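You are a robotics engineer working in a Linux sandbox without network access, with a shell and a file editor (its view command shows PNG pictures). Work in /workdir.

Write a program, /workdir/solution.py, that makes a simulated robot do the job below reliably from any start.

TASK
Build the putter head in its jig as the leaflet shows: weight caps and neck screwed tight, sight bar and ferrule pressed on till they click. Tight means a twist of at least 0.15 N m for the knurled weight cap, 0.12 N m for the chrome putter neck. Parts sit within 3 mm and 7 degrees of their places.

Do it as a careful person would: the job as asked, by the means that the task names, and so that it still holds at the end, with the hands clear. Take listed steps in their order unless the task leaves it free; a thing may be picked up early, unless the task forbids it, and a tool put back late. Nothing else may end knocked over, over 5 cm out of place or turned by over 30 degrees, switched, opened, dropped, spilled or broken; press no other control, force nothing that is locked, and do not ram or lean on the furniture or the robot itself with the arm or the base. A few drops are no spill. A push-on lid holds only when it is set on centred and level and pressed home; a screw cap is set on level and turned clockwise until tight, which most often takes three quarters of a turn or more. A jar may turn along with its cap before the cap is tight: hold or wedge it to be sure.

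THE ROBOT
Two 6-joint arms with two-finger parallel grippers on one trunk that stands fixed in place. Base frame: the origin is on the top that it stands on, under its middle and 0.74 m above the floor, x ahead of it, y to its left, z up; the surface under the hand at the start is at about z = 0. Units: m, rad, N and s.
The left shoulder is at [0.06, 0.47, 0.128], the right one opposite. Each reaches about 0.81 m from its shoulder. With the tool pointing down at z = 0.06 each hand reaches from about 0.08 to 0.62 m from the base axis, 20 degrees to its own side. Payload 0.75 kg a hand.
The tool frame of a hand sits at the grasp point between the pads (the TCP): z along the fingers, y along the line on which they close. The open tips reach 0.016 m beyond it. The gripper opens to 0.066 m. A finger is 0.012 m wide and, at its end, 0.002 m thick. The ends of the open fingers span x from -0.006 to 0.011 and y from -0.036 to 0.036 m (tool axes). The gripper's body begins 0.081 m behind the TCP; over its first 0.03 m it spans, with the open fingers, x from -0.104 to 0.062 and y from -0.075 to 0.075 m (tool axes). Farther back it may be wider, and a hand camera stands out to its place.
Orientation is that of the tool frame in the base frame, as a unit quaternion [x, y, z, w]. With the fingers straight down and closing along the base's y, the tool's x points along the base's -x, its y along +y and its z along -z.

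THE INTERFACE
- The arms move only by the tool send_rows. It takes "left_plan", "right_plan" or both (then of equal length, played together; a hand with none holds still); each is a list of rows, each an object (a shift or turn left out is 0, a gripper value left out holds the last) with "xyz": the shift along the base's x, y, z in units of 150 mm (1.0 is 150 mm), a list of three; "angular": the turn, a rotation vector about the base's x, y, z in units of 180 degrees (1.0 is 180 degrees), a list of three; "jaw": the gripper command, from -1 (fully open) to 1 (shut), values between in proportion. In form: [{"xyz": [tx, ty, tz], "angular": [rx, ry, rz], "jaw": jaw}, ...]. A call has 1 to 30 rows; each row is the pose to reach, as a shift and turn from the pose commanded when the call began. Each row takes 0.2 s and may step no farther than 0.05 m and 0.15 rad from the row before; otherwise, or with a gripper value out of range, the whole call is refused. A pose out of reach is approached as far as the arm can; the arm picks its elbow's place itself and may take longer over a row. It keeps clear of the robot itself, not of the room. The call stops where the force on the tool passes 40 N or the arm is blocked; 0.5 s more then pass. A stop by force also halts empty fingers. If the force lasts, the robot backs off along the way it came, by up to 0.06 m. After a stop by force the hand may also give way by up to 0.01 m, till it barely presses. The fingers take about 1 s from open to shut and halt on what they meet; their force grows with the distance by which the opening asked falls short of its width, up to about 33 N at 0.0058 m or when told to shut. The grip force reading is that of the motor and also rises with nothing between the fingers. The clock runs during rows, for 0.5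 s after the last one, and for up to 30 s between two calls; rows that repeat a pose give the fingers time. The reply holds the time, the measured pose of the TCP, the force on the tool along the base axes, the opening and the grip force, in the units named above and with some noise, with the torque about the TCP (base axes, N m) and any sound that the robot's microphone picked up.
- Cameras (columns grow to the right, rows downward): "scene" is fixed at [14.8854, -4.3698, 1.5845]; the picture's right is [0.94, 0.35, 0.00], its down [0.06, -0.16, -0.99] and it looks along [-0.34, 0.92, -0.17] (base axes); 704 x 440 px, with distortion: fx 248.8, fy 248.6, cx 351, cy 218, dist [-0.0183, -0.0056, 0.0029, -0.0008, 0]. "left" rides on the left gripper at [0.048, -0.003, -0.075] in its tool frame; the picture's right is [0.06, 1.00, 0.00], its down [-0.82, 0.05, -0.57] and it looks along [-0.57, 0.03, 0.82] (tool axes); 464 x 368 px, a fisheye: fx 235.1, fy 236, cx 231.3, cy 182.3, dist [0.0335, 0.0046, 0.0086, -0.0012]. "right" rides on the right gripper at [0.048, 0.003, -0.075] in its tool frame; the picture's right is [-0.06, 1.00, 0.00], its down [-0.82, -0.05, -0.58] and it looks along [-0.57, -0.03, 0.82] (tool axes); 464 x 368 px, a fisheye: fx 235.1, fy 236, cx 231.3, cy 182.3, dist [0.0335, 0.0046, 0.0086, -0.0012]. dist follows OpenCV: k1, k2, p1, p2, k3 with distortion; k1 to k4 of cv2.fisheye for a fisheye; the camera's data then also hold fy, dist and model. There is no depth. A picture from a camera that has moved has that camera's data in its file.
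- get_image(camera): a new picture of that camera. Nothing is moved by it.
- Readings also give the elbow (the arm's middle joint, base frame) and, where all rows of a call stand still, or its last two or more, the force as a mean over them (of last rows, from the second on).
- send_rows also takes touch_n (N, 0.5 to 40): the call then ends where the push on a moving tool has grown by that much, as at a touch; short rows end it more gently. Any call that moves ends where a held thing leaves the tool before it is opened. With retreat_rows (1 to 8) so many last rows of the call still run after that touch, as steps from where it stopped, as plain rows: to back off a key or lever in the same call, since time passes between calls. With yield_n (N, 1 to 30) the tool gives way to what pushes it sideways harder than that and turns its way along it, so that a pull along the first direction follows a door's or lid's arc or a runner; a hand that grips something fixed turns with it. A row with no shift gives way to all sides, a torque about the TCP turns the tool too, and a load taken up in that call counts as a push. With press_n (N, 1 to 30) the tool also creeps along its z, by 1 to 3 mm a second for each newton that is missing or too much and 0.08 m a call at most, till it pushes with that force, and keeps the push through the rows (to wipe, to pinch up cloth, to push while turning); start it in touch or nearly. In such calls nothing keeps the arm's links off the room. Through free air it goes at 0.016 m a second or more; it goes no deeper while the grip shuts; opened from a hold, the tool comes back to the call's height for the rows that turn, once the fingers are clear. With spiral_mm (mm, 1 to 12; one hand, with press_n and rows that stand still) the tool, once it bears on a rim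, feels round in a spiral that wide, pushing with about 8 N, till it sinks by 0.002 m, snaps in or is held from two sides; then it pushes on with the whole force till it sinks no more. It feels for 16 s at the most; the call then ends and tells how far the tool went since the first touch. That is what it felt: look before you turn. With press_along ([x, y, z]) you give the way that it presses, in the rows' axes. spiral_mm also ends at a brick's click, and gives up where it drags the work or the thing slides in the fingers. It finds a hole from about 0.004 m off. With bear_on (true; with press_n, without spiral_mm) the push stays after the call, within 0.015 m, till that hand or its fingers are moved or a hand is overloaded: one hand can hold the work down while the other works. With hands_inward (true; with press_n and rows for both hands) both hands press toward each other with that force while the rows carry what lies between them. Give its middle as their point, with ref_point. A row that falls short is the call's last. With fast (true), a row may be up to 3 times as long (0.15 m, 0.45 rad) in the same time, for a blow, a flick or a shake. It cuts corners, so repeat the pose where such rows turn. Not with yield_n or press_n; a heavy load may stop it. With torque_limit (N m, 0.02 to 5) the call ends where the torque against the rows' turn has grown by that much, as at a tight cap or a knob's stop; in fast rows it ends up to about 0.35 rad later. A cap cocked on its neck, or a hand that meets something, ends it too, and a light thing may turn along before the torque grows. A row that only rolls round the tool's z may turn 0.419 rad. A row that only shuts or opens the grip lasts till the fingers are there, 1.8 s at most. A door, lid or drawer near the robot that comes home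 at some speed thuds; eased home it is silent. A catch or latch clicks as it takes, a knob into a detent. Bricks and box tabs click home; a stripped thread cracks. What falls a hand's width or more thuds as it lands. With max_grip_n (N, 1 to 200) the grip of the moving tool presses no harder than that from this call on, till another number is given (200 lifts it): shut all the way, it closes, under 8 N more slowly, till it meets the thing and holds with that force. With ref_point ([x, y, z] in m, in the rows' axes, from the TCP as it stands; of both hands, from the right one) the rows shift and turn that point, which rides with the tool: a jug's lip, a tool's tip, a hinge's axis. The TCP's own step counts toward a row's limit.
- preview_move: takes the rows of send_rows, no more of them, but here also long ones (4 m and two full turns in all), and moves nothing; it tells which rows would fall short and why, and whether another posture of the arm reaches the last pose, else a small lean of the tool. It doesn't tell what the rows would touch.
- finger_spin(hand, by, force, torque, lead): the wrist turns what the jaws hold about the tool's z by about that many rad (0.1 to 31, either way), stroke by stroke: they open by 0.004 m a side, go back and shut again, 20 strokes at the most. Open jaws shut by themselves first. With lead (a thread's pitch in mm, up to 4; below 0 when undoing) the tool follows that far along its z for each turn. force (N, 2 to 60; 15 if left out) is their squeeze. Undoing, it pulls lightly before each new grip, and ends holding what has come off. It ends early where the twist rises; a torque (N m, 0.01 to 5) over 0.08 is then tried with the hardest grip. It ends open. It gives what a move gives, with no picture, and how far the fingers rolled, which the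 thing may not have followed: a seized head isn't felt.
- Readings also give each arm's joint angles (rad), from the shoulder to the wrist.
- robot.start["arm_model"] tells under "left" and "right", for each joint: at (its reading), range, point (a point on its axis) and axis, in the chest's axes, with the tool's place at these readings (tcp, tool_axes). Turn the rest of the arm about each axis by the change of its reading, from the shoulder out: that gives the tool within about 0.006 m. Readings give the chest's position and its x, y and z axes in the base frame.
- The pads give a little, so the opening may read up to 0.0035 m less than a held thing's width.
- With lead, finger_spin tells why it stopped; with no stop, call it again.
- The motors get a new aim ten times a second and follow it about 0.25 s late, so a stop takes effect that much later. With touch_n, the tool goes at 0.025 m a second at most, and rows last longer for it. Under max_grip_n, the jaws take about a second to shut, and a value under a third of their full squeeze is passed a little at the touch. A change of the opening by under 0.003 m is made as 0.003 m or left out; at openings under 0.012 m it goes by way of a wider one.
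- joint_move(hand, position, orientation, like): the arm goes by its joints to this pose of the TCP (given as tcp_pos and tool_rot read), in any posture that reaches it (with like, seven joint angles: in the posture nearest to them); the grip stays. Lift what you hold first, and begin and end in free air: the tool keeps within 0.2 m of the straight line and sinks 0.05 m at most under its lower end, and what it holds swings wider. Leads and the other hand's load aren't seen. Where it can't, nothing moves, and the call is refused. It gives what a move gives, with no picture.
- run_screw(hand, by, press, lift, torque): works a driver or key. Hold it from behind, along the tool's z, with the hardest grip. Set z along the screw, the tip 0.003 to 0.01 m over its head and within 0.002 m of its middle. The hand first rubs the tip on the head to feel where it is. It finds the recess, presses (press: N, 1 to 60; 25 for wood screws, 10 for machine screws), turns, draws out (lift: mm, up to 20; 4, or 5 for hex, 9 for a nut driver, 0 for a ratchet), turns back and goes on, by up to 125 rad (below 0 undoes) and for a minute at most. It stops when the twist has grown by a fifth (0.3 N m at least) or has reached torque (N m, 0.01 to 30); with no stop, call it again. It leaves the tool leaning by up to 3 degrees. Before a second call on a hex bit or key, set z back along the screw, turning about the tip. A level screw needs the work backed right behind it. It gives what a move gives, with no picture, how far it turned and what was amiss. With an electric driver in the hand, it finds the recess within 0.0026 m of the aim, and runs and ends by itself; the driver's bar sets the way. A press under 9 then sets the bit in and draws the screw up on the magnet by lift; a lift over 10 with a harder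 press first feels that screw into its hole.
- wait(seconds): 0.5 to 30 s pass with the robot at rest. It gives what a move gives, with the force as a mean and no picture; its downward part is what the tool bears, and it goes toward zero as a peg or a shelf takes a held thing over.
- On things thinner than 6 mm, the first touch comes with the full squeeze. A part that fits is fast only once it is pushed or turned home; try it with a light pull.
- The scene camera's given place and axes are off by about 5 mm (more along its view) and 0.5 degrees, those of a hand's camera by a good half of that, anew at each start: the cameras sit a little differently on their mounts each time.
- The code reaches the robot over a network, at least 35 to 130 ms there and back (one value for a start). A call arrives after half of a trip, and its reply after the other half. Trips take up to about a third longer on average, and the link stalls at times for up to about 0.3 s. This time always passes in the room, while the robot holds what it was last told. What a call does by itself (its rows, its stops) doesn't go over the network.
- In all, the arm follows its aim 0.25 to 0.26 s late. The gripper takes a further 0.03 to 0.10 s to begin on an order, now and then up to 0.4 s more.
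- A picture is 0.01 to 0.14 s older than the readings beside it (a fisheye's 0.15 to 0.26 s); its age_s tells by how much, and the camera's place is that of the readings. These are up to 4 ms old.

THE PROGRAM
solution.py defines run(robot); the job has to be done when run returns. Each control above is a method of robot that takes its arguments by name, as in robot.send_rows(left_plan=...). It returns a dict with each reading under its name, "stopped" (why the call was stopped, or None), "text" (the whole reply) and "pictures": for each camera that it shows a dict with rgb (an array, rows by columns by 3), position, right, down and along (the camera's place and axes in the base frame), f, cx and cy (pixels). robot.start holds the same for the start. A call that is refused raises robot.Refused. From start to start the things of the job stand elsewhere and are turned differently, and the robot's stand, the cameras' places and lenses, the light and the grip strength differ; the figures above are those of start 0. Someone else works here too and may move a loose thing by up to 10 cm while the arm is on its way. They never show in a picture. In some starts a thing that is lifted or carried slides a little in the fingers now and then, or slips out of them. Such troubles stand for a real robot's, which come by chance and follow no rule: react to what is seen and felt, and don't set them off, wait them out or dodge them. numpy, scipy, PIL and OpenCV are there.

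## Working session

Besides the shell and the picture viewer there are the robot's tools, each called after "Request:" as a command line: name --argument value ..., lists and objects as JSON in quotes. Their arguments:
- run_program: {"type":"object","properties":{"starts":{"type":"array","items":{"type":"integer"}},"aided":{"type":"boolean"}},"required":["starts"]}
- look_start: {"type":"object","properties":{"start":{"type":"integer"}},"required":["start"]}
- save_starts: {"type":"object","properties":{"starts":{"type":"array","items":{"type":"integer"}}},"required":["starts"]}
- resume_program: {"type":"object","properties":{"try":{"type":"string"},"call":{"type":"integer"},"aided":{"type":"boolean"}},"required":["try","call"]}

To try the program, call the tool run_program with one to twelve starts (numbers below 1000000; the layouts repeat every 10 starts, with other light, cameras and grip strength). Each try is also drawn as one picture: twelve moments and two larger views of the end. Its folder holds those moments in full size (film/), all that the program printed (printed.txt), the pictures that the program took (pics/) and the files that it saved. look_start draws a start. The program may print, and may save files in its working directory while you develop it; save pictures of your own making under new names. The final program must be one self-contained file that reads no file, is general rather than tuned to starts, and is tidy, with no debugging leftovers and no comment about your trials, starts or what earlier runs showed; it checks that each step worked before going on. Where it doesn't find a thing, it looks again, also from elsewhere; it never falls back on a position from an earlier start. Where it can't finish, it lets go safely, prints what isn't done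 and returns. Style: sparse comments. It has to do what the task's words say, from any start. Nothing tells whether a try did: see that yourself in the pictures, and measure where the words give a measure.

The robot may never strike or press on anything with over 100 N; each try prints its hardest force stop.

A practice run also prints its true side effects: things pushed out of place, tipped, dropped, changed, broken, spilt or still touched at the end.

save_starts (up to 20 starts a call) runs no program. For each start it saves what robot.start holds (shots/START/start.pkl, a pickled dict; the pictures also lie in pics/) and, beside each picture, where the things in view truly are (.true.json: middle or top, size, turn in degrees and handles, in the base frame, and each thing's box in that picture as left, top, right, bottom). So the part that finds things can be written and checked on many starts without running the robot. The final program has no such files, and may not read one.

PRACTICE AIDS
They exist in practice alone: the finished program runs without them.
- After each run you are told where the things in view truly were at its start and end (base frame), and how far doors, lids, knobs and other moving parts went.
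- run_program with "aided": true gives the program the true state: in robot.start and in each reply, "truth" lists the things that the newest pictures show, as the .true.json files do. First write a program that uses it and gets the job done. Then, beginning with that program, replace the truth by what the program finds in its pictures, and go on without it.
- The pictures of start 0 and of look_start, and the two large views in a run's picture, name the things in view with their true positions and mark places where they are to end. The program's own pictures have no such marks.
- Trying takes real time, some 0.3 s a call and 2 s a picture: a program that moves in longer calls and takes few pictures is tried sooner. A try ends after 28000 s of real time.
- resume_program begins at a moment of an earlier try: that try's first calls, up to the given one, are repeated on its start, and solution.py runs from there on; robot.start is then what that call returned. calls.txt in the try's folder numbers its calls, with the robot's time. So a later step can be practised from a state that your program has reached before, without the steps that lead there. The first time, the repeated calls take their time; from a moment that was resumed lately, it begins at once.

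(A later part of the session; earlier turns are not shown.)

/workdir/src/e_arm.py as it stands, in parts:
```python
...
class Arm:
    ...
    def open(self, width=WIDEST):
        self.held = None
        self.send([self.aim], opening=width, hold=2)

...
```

```bash
cd /workdir && cat src/e_arm.py
```

```text
# ---------------------------------------------------------------- arms

class Failed(Exception):
    """An attempt didn't work."""


class Lost(Failed):
    """A part isn't where it was thought to be."""


class Chain:
    """Kinematics of one six-joint arm in the base frame."""
    JOINTS = [0, 1, 3, 4, 5, 6]

    def __init__(self, start, side):
        m = start["arm_model"][side]
        chest = pose(start["chest position"], np.array(start["chest axes"]).T)
        self.zero, self.range = (np.array(m[k], float)[self.JOINTS] for k in ("at", "range"))
        self.points = apply(chest, np.array(m["point"])[self.JOINTS])
        self.axes = unit(np.array(m["axis"])[self.JOINTS]) @ chest[:3, :3].T
        self.tool = chest @ pose(m["tcp"], orthogonal(np.array(m["tool_axes"]).T))
        self.upright, points, axes = self.frames(np.zeros(6))
        self.shoulder, self.wrist = points[1], apply(inv(self.upright), points[4])
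        self.links = points[2] - points[1], points[4] - points[2]
        self.signs = np.sign(axes[range(6), [2, 1, 1, 2, 1, 2]])

    def frames(self, q):
        """The tool's pose, and each joint's point and axis."""
        T, points, axes = np.eye(4), [], []
        for p, a, R in zip(self.points, self.axes, rot(self.axes * (q - self.zero)[:, None])):
            points.append(apply(T, p))
            axes.append(T[:3, :3] @ a)
            T = T @ pose(p - R @ p, R)
        return T @ self.tool, np.array(points), np.array(axes)

    def pose(self, q):
        return self.frames(q)[0]

    def jacobian(self, q):
        T, points, axes = self.frames(q)
        return T, np.vstack([np.cross(axes, T[:3, 3] - points).T, axes.T])

    def spare(self, goal):
        """How much farther the wrist could stretch."""
        return norm(np.array(self.links)).sum() - norm(apply(goal, self.wrist) - self.shoulder)

    def solve(self, goal, near=None):
        """The elbow-up joint angles that reach the goal, or None."""
        to = apply(goal, self.wrist) - self.shoulder
        d, (a, b) = norm(to), norm(np.array(self.links))
        if not 0.1 < d < a + b - 0.3 * MM:
            return None
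        heading, lean = np.arctan2(to[1], to[0]), np.arctan2(norm(to[:2]), to[2])
        upper = lean - np.arccos((a * a + d * d - b * b) / (2 * a * d)) - np.arctan2(*self.links[0][[0, 2]])
        fore = lean + np.arccos((b * b + d * d - a * a) / (2 * b * d)) - np.arctan2(*self.links[1][[0, 2]])
        hand = Rotation.from_euler("ZY", [heading, fore]).inv() * Rotation.from_matrix(goal[:3, :3] @ self.upright[:3, :3].T)
        q = np.r_[heading, upper, fore - upper, hand.as_euler("ZYZ")] * self.signs
        if near is not None:
            q = near + wrap(q - near)
        for _ in range(2):
            T, J = self.jacobian(q)
            q = q + np.linalg.solve(J.T @ J + 1e-7 * np.eye(6), J.T @ gap(goal, T))
        return q


TIP, PAD_MIDDLE, WIDEST = 16.15 * MM, 2.7 * MM, 66 * MM
TIPS, DOWN = np.array([PAD_MIDDLE, 0, TIP]), np.diag([-1.0, 1.0, -1.0])
STIFFNESS = np.array([52.0, 102.0, 102.0, 12.0, 16.0, 6.0])
STILL = 0.25e-3
FINGER_POINTS = np.vstack([np.linspace(s.starts[:4], s.starts[4:8], 10).reshape(-1, 3) for s in sum(finger_solids(1), [])[:2]])
FINGER_POINTS = np.vstack([FINGER_POINTS, (FINGER_POINTS[::2] + FINGER_POINTS[1::2]) / 2])
PALM_POINTS = np.array([(x, y, z) for x in range(-100, 63, 16) for y in range(-75, 76, 15) for z in (-83, -111)
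                        if abs(y) <= 30 or abs(x) <= 36] + [(x, y, -64) for x in (36, 56) for y in (-14, 0, 14)]) * MM


class Arm:
    """One arm. Its joints sag and stick, so each command leads the wanted angle by `sag` and `slack`."""

    def __init__(self, robot, side, start):
        self.robot, self.side = robot, side
        self.chain = Chain(start, side)
        self.offset, self.shift, self.slack = np.zeros(6), np.eye(4), np.zeros(6)
        self.tool = Body("tool", [])
        self.fingers, self.bodies = [], []
        for s in (1, -1):
            finger, knuckle = finger_solids(s)
            self.fingers.append(Body("finger", finger, None, self.tool))
            self.bodies += [self.fingers[-1], Body("knuckle", knuckle, None, self.fingers[-1])]
        self.camera = Body("camera", [], inv(self.chain.tool) @ camera_pose(start["pictures"][side]), self.tool)
        self.held, self.parked, self.heard = None, False, ""
        self.read(start)
        self.aim = self.q + self.sag(self.q)

    def read(self, reply):
        q = np.array(reply[self.side + "_joint angles"], float)[Chain.JOINTS]
        T, J = self.chain.jacobian(q)
        told = pose(reply[self.side + "_tcp_pos"], Rotation.from_quat(reply[self.side + "_tool_rot"]).as_matrix())
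        trust = np.array([4.0, 4.0, 4.0, 0.4, 0.4, 0.4]) ** 2
        self.q = q + np.linalg.solve((J.T * trust) @ J + np.eye(6), J.T @ (trust * gap(told, T)))
        self.force, self.torque = (np.array(reply[self.side + key], float) for key in ("_ft_force", "_wrist_torque"))
        self.width, self.stopped = reply[self.side + "_gripper_width"], reply["stopped"]
        self.heard += reply["text"]
        self.tool.T = self.pose(self.q)
        for s, finger in zip((1, -1), self.fingers):
            finger.T = pose((0, s * self.width / 2, 0))

    def pose(self, q):
        return self.shift @ self.chain.pose(q + self.offset)

    def jacobian(self, q):
        T, J = self.chain.jacobian(q + self.offset)
        return self.shift @ T, J

    def believe(self, T=None):
        """Takes T as the tool's true pose hereabouts; without T, goes by the joints alone."""
        self.shift = np.eye(4) if T is None else T @ inv(self.chain.pose(self.q + self.offset))
        self.tool.T = self.pose(self.q)

    def angles(self, goal, near=None):
        """The readings at which the tool is truly at the goal, or None."""
        q = self.chain.solve(inv(self.shift) @ goal, near)
        if q is None:
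            return None
        q = q - self.offset
        return q if ((q > self.chain.range[:, 0] + 0.04) & (q < self.chain.range[:, 1] - 0.04)).all() else None

    def levers(self, q):
        T, points, axes = self.chain.frames(q)
        return np.einsum("ijk,ik->ij", np.cross(np.array([points[2], points[4], T[:3, 3]]) - points[:, None], UP), axes)

    def sag(self, q):
        weights = [[0, 0, 0], [22, 31, -2], [0, 0, 36], [0, 0, 16], [0, 0, 16], [0, 0, 0]]
        return (self.levers(q) * weights).sum(1) * 1e-3

    def play(self, q):
        return np.array([4.0, 1.5 + 22.4 * abs(self.levers(q)[1, 1]), 8.8, 2.0, 2.0, 5.0]) * 1e-3

    def send(self, aims, opening=None, hold=1, pace=0.125, **options):
        """Sends joint commands as rows, cut into steps and calls of the allowed size."""
        steps, last = [], self.aim
        for aim in aims:
            d = gap(self.chain.pose(aim), self.chain.pose(last))
            n = int(max(3.2 * norm(d[:3]), norm(d[3:]), np.abs(aim - last).max()) / pace) + 1
            steps += list(np.linspace(last, aim, n + 1)[1:])
            last = aim
        steps += [last] * hold
        for first in range(0, len(steps), 30):
            origin, rows = self.chain.pose(self.aim), []
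            for aim in steps[first:first + 30]:
                d = gap(self.chain.pose(aim), origin)
                rows.append({"xyz": (d[:3] / 0.15).tolist(), "angular": (d[3:] / np.pi).tolist()})
                if opening is not None:
                    rows[-1]["jaw"] = float(np.clip(1 - 2 * opening / WIDEST, -1, 1))
            self.read(self.robot.send_rows(**{self.side + "_plan": rows}, **options))
            self.aim = aim
            if self.stopped:
                self.resync()
            if self.held and (self.width < 1.5 * MM or "left the tool" in (self.stopped or "")):
                raise Lost(f"the {self.held.name} slipped out of the fingers")
            if self.stopped:
                return False
        return True

    def resync(self):
        """Guesses the command anew after the robot has changed it by itself."""
        self.aim, self.slack = self.q + self.sag(self.q), np.zeros(6)

    def follow(self, path, touching=False, **options):
        """Runs through joint angles; in free air it then learns where the command stands."""
        aims, before = [], self.q
        last = before
        for q in path:
            stride = q - last
            slack = np.sign(stride) * self.play(q) * (np.abs(stride) > STILL)
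            if not aims and np.abs(slack - self.slack).max() > 3e-3:
                aims.append(last + self.sag(last) + 0.8 * slack)
            aims.append(q + self.sag(q) + slack)
            last = q
        if not self.send(aims, **options):
            raise Failed(f"the {self.side} arm was stopped")
        self.slack = slack
        if not touching:
            play, lead = self.play(self.q), self.aim - self.q - self.sag(self.q)
            moved = np.where(np.abs(stride) > 2e-3, stride, self.q - before)
            expected = np.where(np.abs(self.q - before) > 1.5e-3, np.sign(moved) * play, np.clip(lead, -play, play))
            self.aim = self.aim + min(0.9, 0.35 + 4 * np.abs(self.q - before).max()) * (expected - lead)

    def line(self, goal, step=0.01, **options):
        d = gap(goal, self.tool.T)
        n = int(max(norm(d[:3]) / step, norm(d[3:]) / 0.1)) + 1
        path = [self.angles(nudged(self.tool.T, d * k / n), self.q) for k in range(1, n + 1)]
        if any(q is None for q in path):
            raise Failed(f"the {self.side} arm can't reach")
        self.follow(path, **options)

    def rise(self, dz, **options):
        """Goes straight up, or as nearly so as the arm's reach lets it."""
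        self.line(self.reachable(raised(self.tool.T, dz)), **options)

    def reachable(self, T):
        inward = unit((self.chain.shoulder - T[:3, 3]) * [1, 1, 0])
        return pose(T[:3, 3] + inward * max(0, 1.2 * (2 * MM - self.chain.spare(inv(self.shift) @ T))), T[:3, :3])

    def dipped(self, point, z):
        """The joint angles at which the shoulder alone has brought a point of the tool to a height."""
        T, J = self.jacobian(self.q)
        rate = J[2, 1] + np.cross(J[3:, 1], T[:3, :3] @ point)[2]
        return self.q + np.eye(6)[1] * (z - apply(T, point)[2]) / rate

    def steer(self, goal, point, within, above=0.0, span=0.0, tries=14):
        """Moves single joints till a dip from `above` would bring the point to where the goal has it."""
        want, coarse = apply(goal, point), 0
        for k in range(tries + 1):
            high = apply(self.tool.T, point)[2] - want[2] - above
            T, J = self.jacobian(self.dipped(point, want[2]))
            lever, turn = T[:3, :3] @ point, gap(goal, T)[3:]
            miss = np.r_[(want - apply(T, point))[:2], turn[2] * span]
            astray = norm(miss[:2]) > 3 * MM or norm(turn[:2]) > 1.2 * DEG
            if k == tries or coarse > 3 or not (astray or abs(high) > 1.2 * MM or norm(miss) > within * (1 + k / tries)):
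                break
            if astray or abs(high) > 1.2 * MM:
                coarse += 1
                self.line(raised(goal, above)) if astray else self.follow([self.dipped(point, want[2] + above)])
            else:
                wrist = np.vstack([(J[:3] + np.cross(J[3:].T, lever).T)[:2], J[5] * span])[:, 3:]
                step = np.linalg.solve(wrist.T @ wrist + 1e-5 * np.eye(3), wrist.T @ miss)
                effect = np.abs(step) * norm(wrist.T)
                self.follow([self.q + np.r_[0, 0, 0, step * (effect >= min(0.6 * within, effect.max()))]])
        note(" steer", k, coarse, miss / MM, high / MM, turn / DEG)  # dev
        return abs(high) < 2.5 * MM and norm(miss) < 2 * MM

    def push(self, point, force, hold=2):
        """Bears down on what stops a point of the tool, by leading each joint as far as its spring needs."""
        T, J = self.jacobian(self.q)
        lift = J[2] + np.cross(J[3:].T, T[:3, :3] @ point)[:, 2]
        return self.send([self.q + self.sag(self.q) - lift * force / STIFFNESS], hold=hold, pace=0.03)

    def ease(self):
        """Takes the load off the joints where they stand."""
        self.slack = np.zeros(6)
        self.send([self.q + self.sag(self.q)], pace=0.04)

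    def open(self, width=WIDEST):
        self.held = None
        self.send([self.aim], opening=width, hold=2)

    def look(self):
        return View(self.robot.get_image(camera=self.side)["pictures"][self.side], self.camera)

    def calibrate(self, pic):
        """Finds the camera's place on the gripper from the fingers in its picture."""
        view, nudges = View(pic, self.camera), grid(x=(7, 0.5), y=(7, 0.5), z=(6, 2))
        self.camera.T = best_fit(view, self.bodies, self.fingers, self.camera, sigma(3, 3, 3, 0.2, 0.2, 0.2), nudges, (8, 4, 3, 2), 0).T

    def outline(self, q, width):
        """Points on the fingers and on what they hold, and spheres round the rest of the arm, with their radii."""
        T, points, axes = self.chain.frames(q + self.offset)
        fingers = [(FINGER_POINTS + [0, width / 2, 0]) * [1, s, 1] for s in (1, -1)]
        fingers += [apply(self.held.T, self.held.corners)] if self.held else []
        along = np.linspace(0, 1, 24)[:, None]
        upper = rot(axes[1] * -0.197 * self.chain.signs[1]) @ (points[2] - points[1]) * 0.98
        links = [(points[1] + along * upper, 0.02), (points[2] + along * (points[4] - points[2]), 0.036),
                 (points[4] + 0.45 * along[::3] * (T[:3, 3] - points[4]), 0.036), (apply(T, PALM_POINTS), 0.006)]
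        return (apply(self.shift @ T, np.vstack(fingers)), np.vstack([p for p, _ in links]),
                np.concatenate([np.full(len(p), r) for p, r in links]))

    def room(self, q, width, things):
        """The least gap to the things and the table: of the fingers, and of the rest of the arm."""
        fingers, centres, radii = self.outline(q, width)
        P = np.vstack([fingers, centres])
        d = np.min([P[:, 2] + 0.5 * MM] + [b.distance(P) for b in things], axis=0)
        return d[:len(fingers)].min(), (d[len(fingers):] - radii).min()


class Bearings:
    """A Kalman filter over the arms' joint offsets and the poses of the things that they take their bearings from."""

    def __init__(self, arms, stands):
        self.slots = {thing: slice(6 * k, 6 * k + 6) for k, thing in enumerate(arms + stands)}
        self.P = np.zeros((6 * len(self.slots),) * 2)
        for arm in arms:
            J = arm.chain.jacobian(arm.chain.solve(pose(arm.chain.shoulder * [1, 0.3, 0] + [0.25, 0, 0.05], DOWN)))[1][:3]
            known = np.diag(1 / np.array([0.025, 0.012, 0.015, 0.045, 0.025, 0.045]) ** 2) + J.T @ J / 0.005 ** 2
            self.P[self.slots[arm], self.slots[arm]] = np.linalg.inv(known)
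        for a in stands:
            for b in stands:
                self.P[self.slots[a], self.slots[b]] = sigma(9, 9) + (a is b) * sigma(4, 4, rz=1.5)

    def forget(self, stand, xy=10, yaw=4):
        slot = self.slots[stand]
        self.P[slot], self.P[:, slot] = 0, 0
        self.P[slot, slot] = sigma(xy, xy, rz=yaw)

    def link(self, arm, stand):
        T, J = arm.jacobian(arm.q)
        H = np.zeros((6, len(self.P)))
        H[:, self.slots[arm]], H[:, self.slots[stand]] = J, -np.eye(6)
        H[:3, self.slots[stand].stop - 1] = np.cross(T[:3, 3] - stand.T[:3, 3], UP)
        return H

    def spread(self, arm, stand):
        """The covariance of the tool's pose as seen from the stand."""
        H = self.link(arm, stand)
        return H @ self.P @ H.T + sigma(1, 1, 1, 0.25, 0.25, 0.25)

    def update(self, arm, stand, match):
        miss, before = gap(match.T, arm.chain.pose(arm.q + arm.offset)), stand.T
        if miss @ np.linalg.solve(self.spread(arm, stand) + match.spread, miss) > 60:
            note("  FORGET", stand.name, show6(miss))  # dev
            self.forget(stand)
        H = self.link(arm, stand)
        gain = self.P @ H.T @ np.linalg.inv(self.spread(arm, stand) + match.spread)
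        self.P = self.P - gain @ H @ self.P
        for thing, slot in self.slots.items():
            if isinstance(thing, Arm):
                thing.offset = thing.offset + gain[slot] @ miss
                thing.believe()
            elif thing.parent is None:
                thing.T = nudged(thing.T, gain[slot] @ miss * [1, 1, 0, 0, 0, 1])
        arm.believe(stand.T @ inv(before) @ match.T)
```

```bash
cd /workdir && cat src/f_cell.py
```

```text
# ---------------------------------------------------------------- ways to hold each part

# Where the fingertips go in the part's frame (mm), the heading of the closing line (degrees), the width there.
GRIPS = {
    "frame": [((0, -12, 7), 0, 13.6)],
    "damper": [((0, 0, 8), 90, 10), ((0, 0, 8), 0, 40)],
    "face insert": [((0, 0, 15), 90, 4)],
    "brass ring": [((0, 0, 2), 0, 26)],
    "red ring": [((0, 0, 2), 0, 26)],
    "weight cap": [((0, 0, 3), 0, 24)],
    "crown plate": [((0, 24, 1), 0, 34)],
    "sight bar": [((0, 0, 5), 0, 10), ((0, 0, 5), 90, 54)],
    "neck": [((0, 0, 14), 0, 16)],
    "ferrule": [((0, 0, 5), 0, 14)],
}
# Turns (degrees about x, y) by which a part can come to lie; those in the second list leave it as good as upright.
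LYING = {"frame": [(180, 0)], "crown plate": [(180, 0)], "damper": [(90, 0)], "face insert": [(90, 0)],
         "sight bar": [(0, 90), (0, -90), (0, 180)], "brass ring": [(90, 0)], "red ring": [(90, 0)],
         "weight cap": [(90, 0), (180, 0)], "neck": [(93, 0)], "ferrule": [(90, 0)]}
REVERSIBLE = ("damper", "face insert", "sight bar")
SCREWED = ("weight cap", "neck")
HOVER = 0.045


class Hold:
    """The tool's pose in the frame of the part that it grips."""

    def __init__(self, name, tips, closing, width, lean, cost):
        R = rot(UP * (closing - 90) * DEG) @ rot([0, -lean * DEG, 0]) @ DOWN
        tips = np.array(tips) * MM + UP * 5 * MM * abs(np.sin(lean * DEG))
        self.T = pose(tips - R @ [0 if name in SCREWED and not lean else PAD_MIDDLE, 0, TIP], R)
        self.width, self.lean = width * MM, lean
        self.cost = cost + 0.08 * abs(lean) + 0.5 * (lean > 0) + 0.7 * (lean != 0)


def holds(name, grips):
    return [Hold(name, tips, closing + flip, width, lean, 0.7 * k) for k, (tips, closing, width) in enumerate(grips)
            for flip in ((0,) if name in ROUND else (0, 180)) for lean in (0, -12, 12, -20, 20, -28, 28, -35, 35, -42, 42)]


def likenesses(name, T):
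    """The poses that are as good as T, with a slight liking for T itself."""
    turns = range(0, 360, 30) if name in ROUND else (0, 180) if name in REVERSIBLE else (0,)
    return [(T @ at_mm(0, 0, 0, a), 0.5 * (name in REVERSIBLE and a > 0)) for a in turns]


def resting(body, rx=0, ry=0):
    """The body's pose when it lies turned like this on the table, with its middle over the origin."""
    R = rot([rx * DEG, ry * DEG, 0])
    P = body.corners @ R.T
    return pose(-np.r_[(P.min(0) + P.max(0))[:2] / 2, P[:, 2].min()], R)


# ---------------------------------------------------------------- the work cell

class Cell:
    """The arms among the things on the table: where these are, and how to get about."""

    def __init__(self, robot):
        self.robot, self.kit = robot, Kit()
        self.arms = [Arm(robot, side, robot.start) for side in ("right", "left")]
        self.fixtures = [self.kit.leaflet, Body("mast", [Cylinder(0, 0, 50, 0, 700, BLACK)])]
        self.bases = [Body("base", [Cylinder(0, 0, 115, 0, 25, BLACK)], flat(*arm.chain.shoulder[:2])) for arm in self.arms]
        self.landmarks = self.kit.stands + [self.kit.plate]
        self.bearings = Bearings(self.arms, self.landmarks)
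        self.missing, self.unconfirmed, self.mirages = set(), set(), []

    def things(self, *but):
        return [b for b in self.kit.bodies if b not in self.missing and b not in but]

    def scene(self, arm):
        return self.things() + [self.kit.leaflet] + arm.bodies

    def family(self, body):
        return [b for b in self.things() if b.rides_on(body)]

    def obstacles(self, *but):
        return self.things(*but) + self.fixtures + self.bases

    def survey(self):
        kit, pic = self.kit, self.robot.start["pictures"]["scene"]
        for arm in self.arms:
            arm.calibrate(self.robot.start["pictures"][arm.side])
        view = View(pic, Body("camera", [], camera_pose(pic)))
        plan = Plan(view, [], (0.3, 0), np.array([0.42, 0.7]), 0.004, 0.01)
        for stand in kit.stands:
            family, found = self.family(stand), []
            for stand.T in sightings(plan, family, np.arange(0, 360, 7.5) * DEG, 4):
                found.append(fit(view, family, family, stand, sigma(6, 6, rz=5), reaches=(7, 4, 2)))
            stand.T = max(found, key=lambda m: m.share).T
            note("survey", stand.name, [m.share for m in found], show(stand.T))  # dev
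        kit.leaflet.T, _ = leaflet_pose([Plan(view, kit.bodies, (0.45, 0), np.array([0.6, 0.8]), 0.005)], kit.jig.T[:2, 3])
        kit.leaflet.attach(kit.jig)

    # ------------------------------------------------------------ planning

    def nearby(self, T, *but):
        return [b for b in self.obstacles(*but) if b in self.fixtures or norm(b.world()[:2, 3] - T[:2, 3]) < 0.3]

    def effort(self, arm, T, width, part, stretch=6 * MM):
        """How awkward it is to come down to this tool pose; infinite where it can't be done."""
        spare = min(arm.chain.spare(T), arm.chain.spare(raised(T, HOVER)))
        q = arm.angles(T) if spare > stretch else None
        if q is None or abs(q[5]) > 2.8 or q[4] < 0.25:
            return np.inf
        fingers, rest = arm.room(q, width + 5 * MM, self.nearby(T, part))
        if fingers < 0.3 * MM or rest < -10 * MM:
            return np.inf
        return 2 / (1 + fingers / MM) + max(0, 1 - rest / 0.03) ** 2 * 3 + max(0, 1 - spare / 0.03) ** 2 * 3 + 0.2 * q[5] ** 2

    def easiest(self, arm, hold, part, poses):
        return min(((self.effort(arm, T @ hold.T, hold.width, part) + cost, T) for T, cost in poses), key=lambda c: c[0])

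    def carry_plan(self, part, starts, ends, limit=np.inf, grips=None):
        """The easiest way for one arm to take the part from one of some poses to one of some others."""
        best = (limit,)
        for hold in sorted(holds(part.name, grips or GRIPS[part.name]), key=lambda h: h.cost):
            for arm in self.arms:
                if hold.cost < best[0]:
                    first, start = self.easiest(arm, hold, part, starts)
                    if hold.cost + first < best[0]:
                        second, end = self.easiest(arm, hold, part, ends)
                        if hold.cost + first + second < best[0]:
                            best = (hold.cost + first + second, arm, hold, start, end)
        return best

    def free_spots(self, part, arms, count=3):
        """Bare places on the table that these arms reach."""
        P = np.array([(x, y, 0.004) for x in np.arange(0.06, 0.5, 0.02) for y in np.arange(-0.4, 0.4, 0.02)])
        size = norm(apply(resting(part), part.corners)[:, :2]).max()
        room = np.min([b.distance(P) for b in self.obstacles(part)], axis=0) - size
        spare = np.min([[arm.chain.spare(pose(p + UP * HOVER, DOWN)) for p in P] for arm in arms], axis=0)
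        score = np.minimum(room, 0.04) + np.minimum(spare, 0.04) - 0.1 * norm(P - self.kit.jig.T[:3, 3])
        score[(room < 0.012) | (self.fixtures[1].distance(P) < 0.1)] = -np.inf
        spots = []
        while len(spots) < count and score.max() > -np.inf:
            spots.append(P[score.argmax()])
            score[norm(P - spots[-1]) < 0.05] = -np.inf
        return spots

    def next_carry(self, part, goal):
        """The arm, hold, start and end of the next carry, and whether it ends at the goal or on the table."""
        starts = likenesses(part.name, part.world())[:None if part.name in ROUND else 1]
        ends = likenesses(part.name, goal)
        cost, *plan = self.carry_plan(part, starts, ends)
        direct = True
        for x, y, _ in self.free_spots(part, self.arms) if cost > 5 and part is not self.kit.insert else ():
            for yaw in (0,) if part.name in ROUND else (0, 90, 180, 270):
                stop = likenesses(part.name, flat(x, y, 0, yaw_of(goal) + yaw * DEG) @ resting(part))[:len(starts)]
                second = self.carry_plan(part, stop, ends, cost - 3)
                first = self.carry_plan(part, starts, stop, cost - 3 - second[0]) if len(second) > 1 else second
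                if len(first) > 1:
                    cost, plan, direct = first[0] + second[0] + 3, first[1:], False
        if not plan:
            raise Failed(f"no arm reaches the {part.name} and its place")
        note("plan", part.name, plan[0].side, "lean", plan[1].lean, "cost", cost, direct, show(plan[2] @ plan[1].T), show(plan[3] @ plan[1].T))  # dev
        return *plan, direct

    # ------------------------------------------------------------ moving about

    def route(self, arm, q):
        """Joint angles from here to q, lifted so that the hand clears everything on the way."""
        things, height, best = self.obstacles(arm.held), arm.pose(q)[2, 3], (-np.inf, None)
        for lift, pull in ((0, 0), (0.015, 0), (0.03, 0), (0.06, 0.03), (0.1, 0.06), (0.16, 0.1), (0.24, 0.12)):
            path = []
            for k in np.linspace(0, 1, int(np.abs(q - arm.q).max() / 0.1) + 5)[1:-1]:
                step = arm.q + k * (q - arm.q)
                T, arch = arm.pose(step), min(1.0, 4 * k, 4 * (1 - k))
                T[2, 3] = max(T[2, 3], arm.tool.T[2, 3] * (1 - k) + height * k) + lift * arch
                T[:3, 3] += unit((arm.chain.shoulder - T[:3, 3]) * [1, 1, 0]) * pull * arch
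                lifted = arm.angles(arm.reachable(T), step)
                path.append(step if lifted is None else lifted)
            checks = np.vstack([np.linspace(a, b, 3)[1:] for a, b in zip([arm.q] + path, path + [q])])
            room = np.array([min(arm.room(c, arm.width, things)) for c in checks])
            margin = (room - np.minimum(0.02, np.linspace(room[0], room[-1], len(room)) - 0.004)).min()
            if margin > best[0]:
                best = (margin, path)
            if margin >= 0:
                break
        note("route", arm.side, lift, best[0] / MM, room.min() / MM)  # dev
        return best[1] + [q]

    def travel(self, arm, goal, opening=None):
        other = self.arms[arm is self.arms[0]]
        if not other.parked:
            self.park(other)
        if norm(goal[:3, 3] - arm.tool.T[:3, 3]) > 0.06:
            arm.believe()
        q, arm.parked = arm.angles(arm.reachable(goal)), False
        if q is None:
            raise Failed(f"the {arm.side} arm can't reach")
        arm.follow(self.route(arm, q), opening=opening, hold=2)

    def park(self, arm):
        outward = np.sign(arm.chain.shoulder[1])
        T = pose(arm.chain.shoulder * [1, 1, 0] + [0.27, 0.1 * outward, 0.2], rot(UP * 0.35 * outward) @ DOWN)
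        arm.follow(self.route(arm, arm.angles(T)))
        arm.parked = True

    # ------------------------------------------------------------ seeing

    def landmark(self, P):
        """The thing on the table, if any, that an arm can take its bearings from near this point."""
        lying = [b for b in self.landmarks if b.parent is None and b not in self.missing]
        nearest = min(lying, key=lambda b: b.distance(P))
        return nearest if nearest.distance(P) < 0.06 else None

    def orient(self, arm, view, stand):
        """Corrects the arm's pose by a stand in its picture; tells whether the stand was seen."""
        marks, scene, spread = self.family(stand), self.scene(arm), self.bearings.spread(arm, stand)
        match = fit(view, scene, marks, arm.tool, spread, reaches=(5, 3, 2))
        if match.share < 0.45 or np.trace(spread[:3, :3]) > 0.005 ** 2:
            nudges = grid(x=(30, 3), y=(30, 3), z=(8, 4), rz=(6, 3))
            match = best_fit(view, scene, marks, arm.tool, spread + sigma(8, 8, rz=2), nudges, (8, 5, 3, 2), 0.04)
        note("orient", arm.side, stand.name, match.share, show6(gap(match.T, arm.tool.T)), "global", show6(gap(match.T, arm.chain.pose(arm.q + arm.offset))))  # dev
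        if match.share > 0.35:
            self.bearings.update(arm, stand, match)
        return match.share > 0.35

    def locate(self, arm, part, reach=10):
        """Looks where a part is thought to lie and corrects its place."""
        view, stand = arm.look(), self.landmark(part.middle())
        seen = self.orient(arm, view, stand) if stand else False
        if stand is not part:
            nudges = grid(x=(reach, 1), y=(reach, 1))
            match = best_fit(view, self.scene(arm), [part], part, sigma(2, 2, rz=3), nudges, loyalty=0.1)
            note("locate", part.name, match.share, show6(gap(match.T, part.T)))  # dev
            seen = match.share > 0.42
            part.T = match.T if seen else part.T
        snap(arm, "locate " + part.name)  # dev
        return seen

    def check_hold(self, arm, view):
        """Corrects the held part's pose for any sliding in the fingers."""
        part, scene = arm.held, self.scene(arm)
        swing = 0.2 if part.name in ROUND and part is not self.kit.neck else 3
        match = fit(view, scene, [part], part, sigma(0.1 * swing, 0.3, 1, 0.2, swing, 0.2))
        nudges = grid(x=(6, 1), z=(8, 1), ry=(15, 3) if swing > 1 else 0)
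        slid = best_fit(view, scene, [part], part, sigma(2, 0.3, 3, 0.3, 2 * swing, 0.3), nudges)
        note("hold", part.name, match.share, show6(gap(match.T, part.T)), "slid", slid.share, show6(gap(slid.T, part.T)), arm.width / MM)  # dev
        match = slid if slid.share > match.share + 0.1 else match
        part.T = match.T if match.share > 0.35 else part.T

    def spot(self, arm, view, part, centre):
        """The best match of a missing part anywhere round a point, and what it lies on."""
        scene, best = self.scene(arm), (0.0, None, None)
        plan = Plan(view, arm.bodies + [self.kit.leaflet], centre, 0.15, 0.0012, 0.015, scene)
        part.parent = None
        for turn in [(0, 0)] + LYING[part.name]:
            part.T = resting(part, *turn)
            spins = np.arange(0, 1 if part.name in ROUND and turn[0] % 180 == 0 else 360, 12) * DEG
            top = apply(part.T, part.corners)[:, 2].max()
            for T in sightings(plan, [part], spins, 3):
                part.T, ray = T, None
                seen, height = part.middle() * [1, 1, 0] + UP * plan.z, 0.0
                for _ in range(2):
                    ray = (seen - view.eye()) * (height + 0.8 * top - plan.z) / (seen - view.eye())[2] * [1, 1, 0]
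                    depth, _, _, owner = cast(self.things(), seen + ray + UP, -UP[None])
                    height = max(0.0, plan.z + 1 - depth[0])
                part.T = pose(T[:3, 3] + ray + UP * height, T[:3, :3])
                nudges = grid(x=(6, 1), y=(6, 1), rz=(8, 4) if len(spins) > 1 else 0)
                match = best_fit(view, scene + [part], [part], part, sigma(4, 4, rz=8), nudges, (5, 3, 2), 0)
                part.T = match.T
                score = match.share * presence(view, scene, part)
                note("  spot", part.name, turn, show(part.T), match.share, score)  # dev
                if score > best[0] and all(norm(part.middle() - P) > 0.006 for P in self.mirages):
                    best = (score, part.T, self.things()[owner[0]] if owner[0] >= 0 else None)
        return best

    def vantage(self, centre, heading):
        """An arm and a tool pose from which its camera looks down on a point."""
        options = []
        for arm in self.arms:
            for turn in np.arange(-180, 180, 30) * DEG:
                for lean in (0, 20 * DEG):
                    R = rot(UP * turn) @ rot([0, -lean, 0]) @ DOWN
                    for back in (0, 0.05, 0.1):
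                        inward = unit((arm.chain.shoulder - centre) * [1, 1, 0])
                        T = pose(centre * [1, 1, 0] + back * inward + rot(UP * turn) @ [0.04 - 0.2 * lean, 0, 0.1], R)
                        cost = self.effort(arm, raised(T, -0.02), WIDEST, None) + 30 * back + 2 * lean
                        options.append((cost + 1.5 * abs(wrap(turn - heading)) + 2 * arm.parked, arm, T))
        cost, arm, T = min(options, key=lambda o: o[0])
        return (arm, T) if cost < np.inf else (None, None)

    def find(self, part):
        """Looks for a missing part from several places, beginning where it was last."""
        last = part.middle()
        heading = yaw_of(min(self.arms, key=lambda a: a.parked).tool.T @ pose(R=DOWN))
        for dx, dy, turn in ((0, 0, 0), (0, 0, 180), (0, 0, 90), (0.1, 0, 0), (-0.1, 0, 0), (0, 0.12, 0), (0, -0.12, 0)):
            centre = last + [dx, dy, 0]
            arm, T = self.vantage(centre, heading + turn * DEG)
            if arm is None:
                continue
            self.travel(arm, T, WIDEST)
            view, stand = arm.look(), self.landmark(centre * [1, 1, 0])
            if stand:
                self.orient(arm, view, stand)
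            score, T, support = self.spot(arm, view, part, centre)
            part.T = pose(last) if T is None else T
            note("find", part.name, score, show(part.T), support and support.name)  # dev
            snap(arm, "find " + part.name)  # dev
            if score > 0.25:
                part.attach(support)
                self.missing.discard(part)
                self.unconfirmed.add(part)
                if part in self.landmarks:
                    self.bearings.forget(part)
                return
        part.T = pose(last)
        raise Failed(f"the {part.name} is nowhere to be seen")
```

```bash
cd /workdir && cat src/g_job.py; cat tools/devtail.py tools/build.py
```

```text
# ---------------------------------------------------------------- the job

class Seat:
    """Where a part belongs (mm): it enters `entry` above its place, within `play`, and is let go `short` of it."""

    def __init__(self, part, base, place, entry, play, short=0, lead=(0, 0, 0), second=None, twist=None, clicks=False):
        self.part, self.base, self.T = part, base, at_mm(*place)
        self.entry, self.play, self.short, self.lead = entry * MM, play * MM, short * MM, np.array(lead) * MM
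        self.second, self.twist, self.clicks = second and second * MM, twist, clicks
        self.fast = False

    def world(self):
        return self.base.world() @ self.T


def leaflet_steps(kit):
    frame, deck = kit.frame, BAR_TOP + PLATE_THICK
    steps = [Seat(frame, kit.jig, (0, 5, JIG_TOP), 9, 1.4),
             Seat(kit.damper, frame, (0, POCKET_Y, 6), 14, 1.0, short=7),
             Seat(kit.insert, frame, (0, SLOT_Y, 3), 17, 0.6, short=4)]
    for pair, z, twist in ((kit.brass, WING_TOP, None), (kit.red, WING_TOP + 8, None), (kit.caps, WING_TOP + 16, 0.22)):
        steps += [Seat(part, frame, (s * STUD_X, STUD_Y, z), STUD_TOP - z, 1.1, twist=twist) for part, s in zip(pair, (1, -1))]
    return steps + [
        Seat(kit.plate, frame, (0, PIN_Y, BAR_TOP), NECK_STUD_TOP - BAR_TOP, 1.0, lead=(PIN_X, 0, 0), second=PIN_TOP - BAR_TOP),
        Seat(kit.bar, frame, (0, PIN_Y + 45, deck), 3.2, 0.6, clicks=True),
        Seat(kit.neck, frame, (PIN_X, PIN_Y, deck), NECK_STUD_TOP - deck, 1.1, twist=0.18),
        Seat(kit.ferrule, frame, (PIN_X, PIN_Y, deck + NECK_SHOULDER), NECK_TOP - NECK_SHOULDER, 0.8, clicks=True)]


HOPS = [(0, 0)] + [(r * np.cos(a * DEG), r * np.sin(a * DEG)) for r, angles in (
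    (1.2, (0, 180, 60, 240, 120, 300)), (2.4, (0, 180)), (2.1, (30, 210, 330, 150, 90, 270))) for a in angles]


class Job(Cell):
    def prepare(self):
        self.survey()
        arm, T = self.vantage(self.kit.jig.T[:3, 3], 0.0)
        self.travel(arm, T, WIDEST)
        if not self.orient(arm, arm.look(), self.kit.jig):
            raise Failed("the jig isn't found")

    def install(self, seat):
        """Gets one part into its seat, starting over from wherever it lies when something goes wrong."""
        part, trouble = seat.part, None
        for _ in range(10):
            try:
                if part in self.missing:
                    self.find(part)
                arm, hold, start, end, direct = self.next_carry(part, raised(seat.world(), seat.short))
                self.pick(arm, part, hold, start)
                if not direct:
                    self.set_down(arm, end)
                    continue
                seat.T = inv(seat.base.world()) @ raised(end, -seat.short)
                self.enter(arm, seat)
                self.fasten(arm, seat, hold)
                self.confirm(arm, seat)
                return
            except Failed as e:
                trouble = e
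                note("TROUBLE", part.name, repr(e))  # dev
                self.recover(part, isinstance(e, Lost))
        raise Failed(str(trouble))

    def recover(self, part, lost):
        arm = min(self.arms, key=lambda a: a.parked)
        if arm.held and not lost:
            try:
                arm.rise(0.03)
                return self.put_aside(arm)
            except Failed:
                lost = True
        if lost:
            part.attach(None)
            self.missing.add(part)
        arm.ease()
        arm.open(min(WIDEST, arm.width + 8 * MM))
        arm.rise(max(0.01, 0.1 - arm.tool.T[2, 3]))

    # ------------------------------------------------------------ taking and setting down

    def pick(self, arm, part, hold, start):
        part.place(start)
        self.travel(arm, raised(start @ hold.T, HOVER), WIDEST)
        for height in (0.02, 0):
            if not self.locate(arm, part):
                self.mirages += [part.middle()] * (part in self.unconfirmed)
                raise Lost(f"the {part.name} isn't where it was")
            goal = part.world() @ hold.T
            if self.effort(arm, goal, hold.width, part, 2 * MM) == np.inf:
                raise Failed(f"the {part.name} can't be taken this way")
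            if height:
                arm.line(raised(goal, height))
        self.unconfirmed.discard(part)
        openings = np.minimum(hold.width + np.array([12, 8, 5]) * MM, WIDEST)
        arm.open(max(openings, key=lambda w: min(arm.room(arm.angles(goal), w, self.nearby(goal, part))[0], 1.5 * MM)))
        arm.line(goal, 0.008)
        if not arm.steer(goal, TIPS, 0.6 * MM):
            raise Lost(f"the fingers don't get round the {part.name}")
        arm.open(0)
        note("shut", arm.width / MM, show6(gap(arm.tool.T, goal)), arm.force)  # dev
        if not -3.8 * MM < arm.width - hold.width < 2.5 * MM or arm.width < 1.5 * MM:
            raise Lost(f"the fingers missed the {part.name}")
        self.locate(arm, part, 2)
        part.attach(arm.tool)
        arm.held = part
        note(" in hand vs plan", show6(gap(part.T, inv(hold.T))))  # dev
        arm.rise(0.012, step=0.004)
        arm.rise(0.015)

    def set_down(self, arm, end):
        part = arm.held
        self.travel(arm, raised(end, 0.02) @ inv(part.T))
        self.check_hold(arm, arm.look())
        snap(arm, "down " + part.name)  # dev
        arm.line(raised(end, 0.005) @ inv(part.T))
        arm.line(raised(end, -0.005) @ inv(part.T), 0.003, touching=True)
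        there = part.world()
        note("set down", show6(gap(there, end)))  # dev
        self.release(arm, None, pose(np.r_[there[:2, 3], end[2, 3]], end[:3, :3]))
        if part in self.landmarks:
            self.bearings.forget(part, 4, 2)

    def put_aside(self, arm):
        part = arm.held
        ends = [flat(x, y, 0, yaw_of(part.world())) @ resting(part) for x, y, _ in self.free_spots(part, [arm], 6)]
        self.set_down(arm, min(ends, key=lambda T: self.effort(arm, raised(T, 2 * MM) @ inv(part.T), arm.width, part)))

    def release(self, arm, base, T):
        part = arm.held
        arm.ease()
        arm.open(arm.width + 8 * MM)
        part.parent = base
        part.place(T)
        arm.rise(0.028, step=0.007)

    # ------------------------------------------------------------ seating

    def check_work(self, arm):
        """Looks at the jig, at the frame in it, and at the part in the fingers."""
        view, frame = arm.look(), self.kit.frame
        if not self.orient(arm, view, self.kit.jig):
            raise Failed("the jig isn't seen")
        if frame.parent is self.kit.jig:
            match = fit(view, self.scene(arm), self.family(frame), frame, sigma(0.2, 0.2, rz=0.2), reaches=(2, 2))
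            frame.T = match.T if match.share > 0.4 else frame.T
            note(" frame", match.share, show(frame.T))  # dev
        if arm.held:
            self.check_hold(arm, view)
            snap(arm, "over " + arm.held.name)  # dev
        return view

    def height(self, seat):
        """How far the held part is above its place."""
        return (apply(seat.part.world(), seat.lead) - apply(seat.world(), seat.lead))[2]

    def probe(self, arm, seat, place, entry, span):
        """Aims the held part at a place and lets it down a little; tells how far it got below `entry`."""
        part = arm.held
        goal, point = raised(place, entry) @ inv(part.T), apply(part.T, seat.lead)
        arm.steer(goal, point, max(0.3 * MM, seat.play / 3), 0.003, span)
        arm.follow([arm.dipped(point, apply(goal, point)[2] - d * MM) for d in (-1, 2, 5)], touching=True)
        note("PROBE", part.name, show6(gap(place, seat.world())), "->", show6(gap(part.world(), raised(seat.world(), entry))), arm.force)  # dev
        return entry - self.height(seat)

    def here(self, seat, turn=0.0):
        """The seat's pose, slid to where the held part has entered and turned about that point."""
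        R, at = rot(UP * turn) @ seat.world()[:3, :3], apply(seat.part.world(), seat.lead)
        return pose(np.r_[at[:2], seat.world()[2, 3]] - R @ seat.lead, R)

    def enter(self, arm, seat):
        """Brings the held part over its seat, and hops about till it goes in."""
        part = arm.held
        self.travel(arm, raised(seat.world(), seat.entry + 0.02) @ inv(part.T))
        for height in (0.009, 0.003):
            self.check_work(arm)
            arm.line(raised(seat.world(), seat.entry + height) @ inv(part.T))
        across = yaw_of(arm.tool.T @ pose(R=DOWN)) + np.pi / 2 * (part in (self.kit.insert, self.kit.bar))
        for k, hop in enumerate(HOPS):
            if k % 3 == 0:
                self.check_work(arm)
            place = nudged(seat.world(), np.r_[rot(UP * across) @ [*hop, 0] * seat.play, 0, 0, 0])
            sunk = self.probe(arm, seat, place, seat.entry, 0 if part.name in ROUND else 0.06 if seat.second else 0.03)
            if sunk > (1.6 * MM if seat.twist or seat.entry < 5 * MM else 2.2 * MM) and self.descend(arm, seat):
                return
            arm.ease()
            arm.rise(seat.entry + 0.0035 - self.height(seat), step=0.004)
        raise Failed(f"the {part.name} doesn't go into its place")

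    def descend(self, arm, seat):
        """Takes a part that has entered down to its place; tells whether it got there."""
        part = arm.held
        if seat.second:
            for turn in (0, 0.7, -0.7, 1.4, -1.4, None):
                if turn is None:
                    return False
                place = self.here(seat, turn * DEG)
                arm.line(raised(place, seat.second + 0.003) @ inv(part.T), 0.004, touching=True)
                if self.probe(arm, seat, place, seat.second, 0.09) > 2.2 * MM:
                    break
        turn = wrap(yaw_of(part.world()) - yaw_of(seat.world()))
        arm.line(raised(self.here(seat, turn), seat.short - 0.002) @ inv(part.T), 0.004, touching=True)
        note("descended", part.name, self.height(seat) / MM, arm.force)  # dev
        if seat.twist:
            return self.height(seat) < seat.entry - 1.6 * MM
        if seat.clicks:
            return self.press(arm, apply(part.T, seat.lead), lambda: "click" in arm.heard, (6, 12, 18, 24, 30))
        enough = 2 * MM if seat.short else 1.2 * MM
        return self.press(arm, part.T[:3, 3], lambda: self.height(seat) < seat.short + enough, (4, 9, 16) if seat.short else (4, 8))

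    def press(self, arm, point, done, forces):
        arm.heard = ""
        for force in forces:
            if done() or not arm.push(point, force):
                break
            note(" push", force, apply(arm.tool.T, point) / MM, arm.force, arm.width / MM)  # dev
        return done()

    def fasten(self, arm, seat, hold):
        part = arm.held
        if seat.twist:
            arm.ease()
            arm.held = None
            part.attach(seat.base)
            for _ in range(3):
                arm.read(self.robot.finger_spin(hand=arm.side, by=18, force=15, torque=seat.twist, lead=1.0))
                arm.resync()
                note("spin", show(arm.tool.T), arm.width / MM, arm.torque)  # dev
                if arm.stopped:
                    break
            arm.held = part
        self.release(arm, seat.base, seat.world())

    def proud(self, arm, seat):
        """How far a part that was let go stands above its place."""
        arm.open()
        view, part = self.check_work(arm), seat.part
        part.T = seat.T
        nudges = grid(z=(12, 1)) + np.eye(6)[2] * 10 * MM
        match = best_fit(view, self.scene(arm), [part], part, sigma(0.2, 0.2, 3, 0.3, 0.3, 0.3), nudges)
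        part.T = match.T
        note("PROUD", part.name, match.share, show6(gap(match.T, seat.T)))  # dev
        snap(arm, "free " + part.name)  # dev
        if match.share < 0.35:
            raise Lost(f"the {part.name} isn't seen in its place")
        return match.T[2, 3] - seat.T[2, 3]

    def confirm(self, arm, seat):
        for _ in range(3):
            if self.proud(arm, seat) < 1.5 * MM:
                seat.part.T = seat.T
                return
            if not seat.short:
                break
            arm = self.tamp(seat)
        raise Failed(f"the {seat.part.name} isn't home")

    def tamp(self, seat):
        """Pushes a part home with the tips of the shut fingers."""
        part = seat.part
        top = part.corners[:, 2].max()
        poses = [(part.world(), 0)]
        _, *plan = self.carry_plan(part, poses, poses, grips=[((0, 0, top / MM + 1), 0, 0)])
        if not plan:
            raise Failed(f"no arm reaches the {part.name}")
        arm, hold = plan[:2]
        self.travel(arm, raised(part.world() @ hold.T, 0.015), 0)
        self.check_work(arm)
        goal = raised(part.world() @ hold.T, 0.002)
        arm.line(goal)
        arm.steer(goal, TIPS, 0.8 * MM)
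        home = raised(seat.world() @ hold.T, -1 * MM)
        arm.line(raised(home, -0.002), 0.003, touching=True)
        note("tamp", show6(gap(arm.tool.T, home)), arm.force)  # dev
        self.press(arm, TIPS, lambda: arm.tool.T[2, 3] - home[2, 3] < 0.7 * MM, (6, 12, 20, 28))
        note("tamped", show6(gap(arm.tool.T, home)), arm.force)  # dev
        arm.ease()
        arm.rise(0.03)
        return arm


def run(robot):
    job = Job(robot)
    steps = leaflet_steps(job.kit)
    try:
        job.prepare()
        while steps:
            job.install(steps[0])
            steps.pop(0)
    except (Failed, robot.Refused) as e:
        print(f"Not finished: {e}. Not fitted: {', '.join(seat.part.name for seat in steps)}.")
    for arm in job.arms:
        if not arm.parked:
            job.park(arm)


import pickle, time, traceback
np.set_printoptions(suppress=True, linewidth=200, precision=2)
CALLS, SNAPS, CELL, EXTRA = [], [], [], []


def show(T):
    flip = T[2, 2] < 0
    S = T @ pose(R=DOWN) if flip else T
    return "(%.1f %.1f %.1f y%.1f t%.1f)" % (*(T[:3, 3] / MM), yaw_of(S) / DEG, tilt_of(S) / DEG)


def show6(d):
    return "[%.2f %.2f %.2f | %.2f %.2f %.2f]" % (*(d[:3] / MM), *(d[3:] / DEG))


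LOG = open("notes.txt", "w")


def note(*a):
    print("#%d" % len(CALLS), *[("%.2f" % x if isinstance(x, (float, np.floating)) else [round(float(y), 2) for y in x] if isinstance(x, list) else x) for x in a], file=LOG, flush=True)


def snap(arm, tag):
    c = CELL[0]
    n = max(i for i, k in enumerate(CALLS) if k[0] == "get_image") + 1
    SNAPS.append(dict(n=n, side=arm.side, tag=tag, cam=arm.camera.T.copy(), tool=arm.tool.T.copy(), width=arm.width, q=arm.q.copy(),
                      bodies=[b.world().copy() for b in c.kit.bodies + [c.kit.leaflet]], held=c.kit.bodies.index(arm.held) if arm.held else None))


class Recorder:
    def __init__(self, robot):
        self.robot, self.start, self.Refused = robot, robot.start, robot.Refused

    def __getattr__(self, name):
        def call(**k):
            r = getattr(self.robot, name)(**k)
            CALLS.append((name, k, {a: b for a, b in r.items() if a != "pictures"}))
            extra = [l for l in r["text"].split("\n") if not l.startswith(("time", "left", "right", "chest", "head", "stops so far"))]
            if name != "get_image" and (extra or r["stopped"]):
                note("REPLY", name, r["stopped"], "|", " / ".join(extra))
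            return r
        return call


real_run = run
real_init = Cell.__init__


def init(self, robot):
    CELL.append(self)
    real_init(self, robot)


Cell.__init__ = init


def run(robot):
    t = time.process_time()
    try:
        real_run(Recorder(robot))
    except Exception:
        note(traceback.format_exc())
        print(traceback.format_exc()[-400:])
    pickle.dump(dict(calls=CALLS, snaps=SNAPS, start=robot.start, extra=EXTRA), open("log.pkl", "wb"))
    print("calls", len(CALLS), "pics", sum(c[0] == "get_image" for c in CALLS), "cpu %.0f" % (time.process_time() - t))
import sys,glob,re
mode=sys.argv[1] if len(sys.argv)>1 else 'dev'
files=sorted(glob.glob('/workdir/src/*.py'))+sys.argv[2:]
s=''.join(open(f).read() for f in files)
if mode=='final':
    s=''.join(l for l in s.splitlines(True) if not l.rstrip().endswith('# dev'))
else:
    s+=open('/workdir/tools/devtail.py').read()
compile(s,'solution.py','exec')
open('/workdir/solution.py','w').write(s);print(len(s.splitlines()),'lines')
```

```bash
cd /workdir && cat tools/snaps.py tools/fake.py; ls runs; python3 - <<'E'
import pickle
L=pickle.load(open('runs/010_start3/log.pkl','rb'))
for i,c in enumerate(L['calls']):
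    if c[0]=='get_image':
        print(c[2].keys()); print(c[2].get('truth')); break
E
```

```text
"""usage: snaps.py RUN n[,n..] [cols scale x0 y0 x1 y1]; n = picture call number"""
import sys;sys.path.insert(0,'/workdir/tools')
from dev import *
from types import SimpleNamespace as NS
loadsrc(globals(),['a_geom.py','b_models.py','c_see.py','d_find.py','e_arm.py','../tools/ba.py'])
def rundir(r):
    r=str(r).split(':');return glob.glob(f'/workdir/runs/{int(r[0]):03d}_start'+(r[1] if r[1:] else '*'))[0]
_ORDER={}
def loadpic(d,n,side):
    if d not in _ORDER:
        ns=[int(l.split()[0]) for l in open(d+'/calls.txt') if 'get_image' in l]
        fs=sorted([f for f in glob.glob(d+'/pics/*.png') if int(os.path.basename(f).split('_')[0])>0],key=lambda f:int(os.path.basename(f).split('_')[0]))
        assert len(ns)==len(fs),(len(ns),len(fs));_ORDER[d]=dict(zip(ns,fs))
    f=_ORDER[d][n];j=json.load(open(f[:-4]+'.json'));j['rgb']=cv2.imread(f)[...,::-1].copy();return j
def restore(d,s):
    kit=Kit();tool=Body('tool',[],s['tool'].copy());B=kit.bodies+[kit.leaflet]
    for b,T in zip(B,s['bodies']): b.parent=None;b.T=T.copy()
    if s['held'] is not None: B[s['held']].attach(tool)
    H=[]
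    for g in (1,-1):
        f,k=finger_solids(g);H.append(Body('finger',f,pose((0,g*s['width']/2,0)),tool));H.append(Body('knuckle',k,None,H[-1]))
    return View(loadpic(d,s['n'],s['side']),Body('camera',[],s['cam'],tool)),kit,B+H,tool
if __name__=='__main__':
    d=rundir(sys.argv[1]);S={s['n']:s for s in pickle.load(open(d+'/log.pkl','rb'))['snaps']}
    a=[float(x) for x in sys.argv[3:]];a+=[3,3,130,20,340,220][len(a):];ims=[]
    for n in sys.argv[2].split(','):
        raw=n.endswith('r');s=S[int(n.rstrip('r'))];v,kit,scene,tool=restore(d,s)
        im=draw(v,scene,[b for b in scene if b.name not in VAGUE][:1 if raw else None] ,int(a[1]),[int(x) for x in a[2:]]).copy()
        if raw: im=cv2.resize(((v.rgb/255)**0.75*255).astype(np.uint8)[int(a[3]):int(a[5]),int(a[2]):int(a[4]),::-1],None,fx=int(a[1]),fy=int(a[1]),interpolation=cv2.INTER_CUBIC)
        cv2.putText(im,f"{s['n']} {s['tag']}",(4,14),0,0.5,(0,255,255),1);ims.append(im)
    mont(ims,'/workdir/view/a.png',int(a[0]),1)
"""Dry run: ideal kinematics, start pictures only; catches crashes and shows the plans."""
import sys,pickle,numpy as np
g={};exec(compile(open('/workdir/solution.py').read(),'solution.py','exec'),g);globals().update(g)
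for s in sys.argv[1:]:
    st=pickle.load(open(f'/workdir/shots/{s}/start.pkl','rb'))
    class R: start=st;Refused=Exception
    c=Cell(R());c.survey();kit=c.kit;t=time.time()
    def go(part,parent,local,up=0):
        for _ in range(2):
            arm,hold,a,b,seats=c.next_carry(part,parent.world()@local)
            part.parent=None;part.T=b
            if seats: part.T=raised(b,-up*MM);part.attach(parent);return
    go(kit.frame,kit.jig,at_mm(0,5,14));go(kit.damper,kit.frame,at_mm(0,POCKET_Y,13),7);go(kit.insert,kit.frame,at_mm(0,SLOT_Y,6),4)
    for P,z in((kit.brass,4),(kit.red,12),(kit.caps,20)):
        for p,k in zip(P,(1,-1)): go(p,kit.frame,at_mm(39*k,32,z))
    go(kit.plate,kit.frame,at_mm(0,-34,20));go(kit.bar,kit.frame,at_mm(0,11,25));go(kit.neck,kit.frame,at_mm(45,-34,25));go(kit.ferrule,kit.frame,at_mm(45,-34,67))
    print(s,time.time()-t)
002_start1
004_start6
005_start6
006_start6
007_start6
008_start6
009_start6
010_start3
010_start4
dict_keys(['stopped', 'text', 'taken'])
None
```

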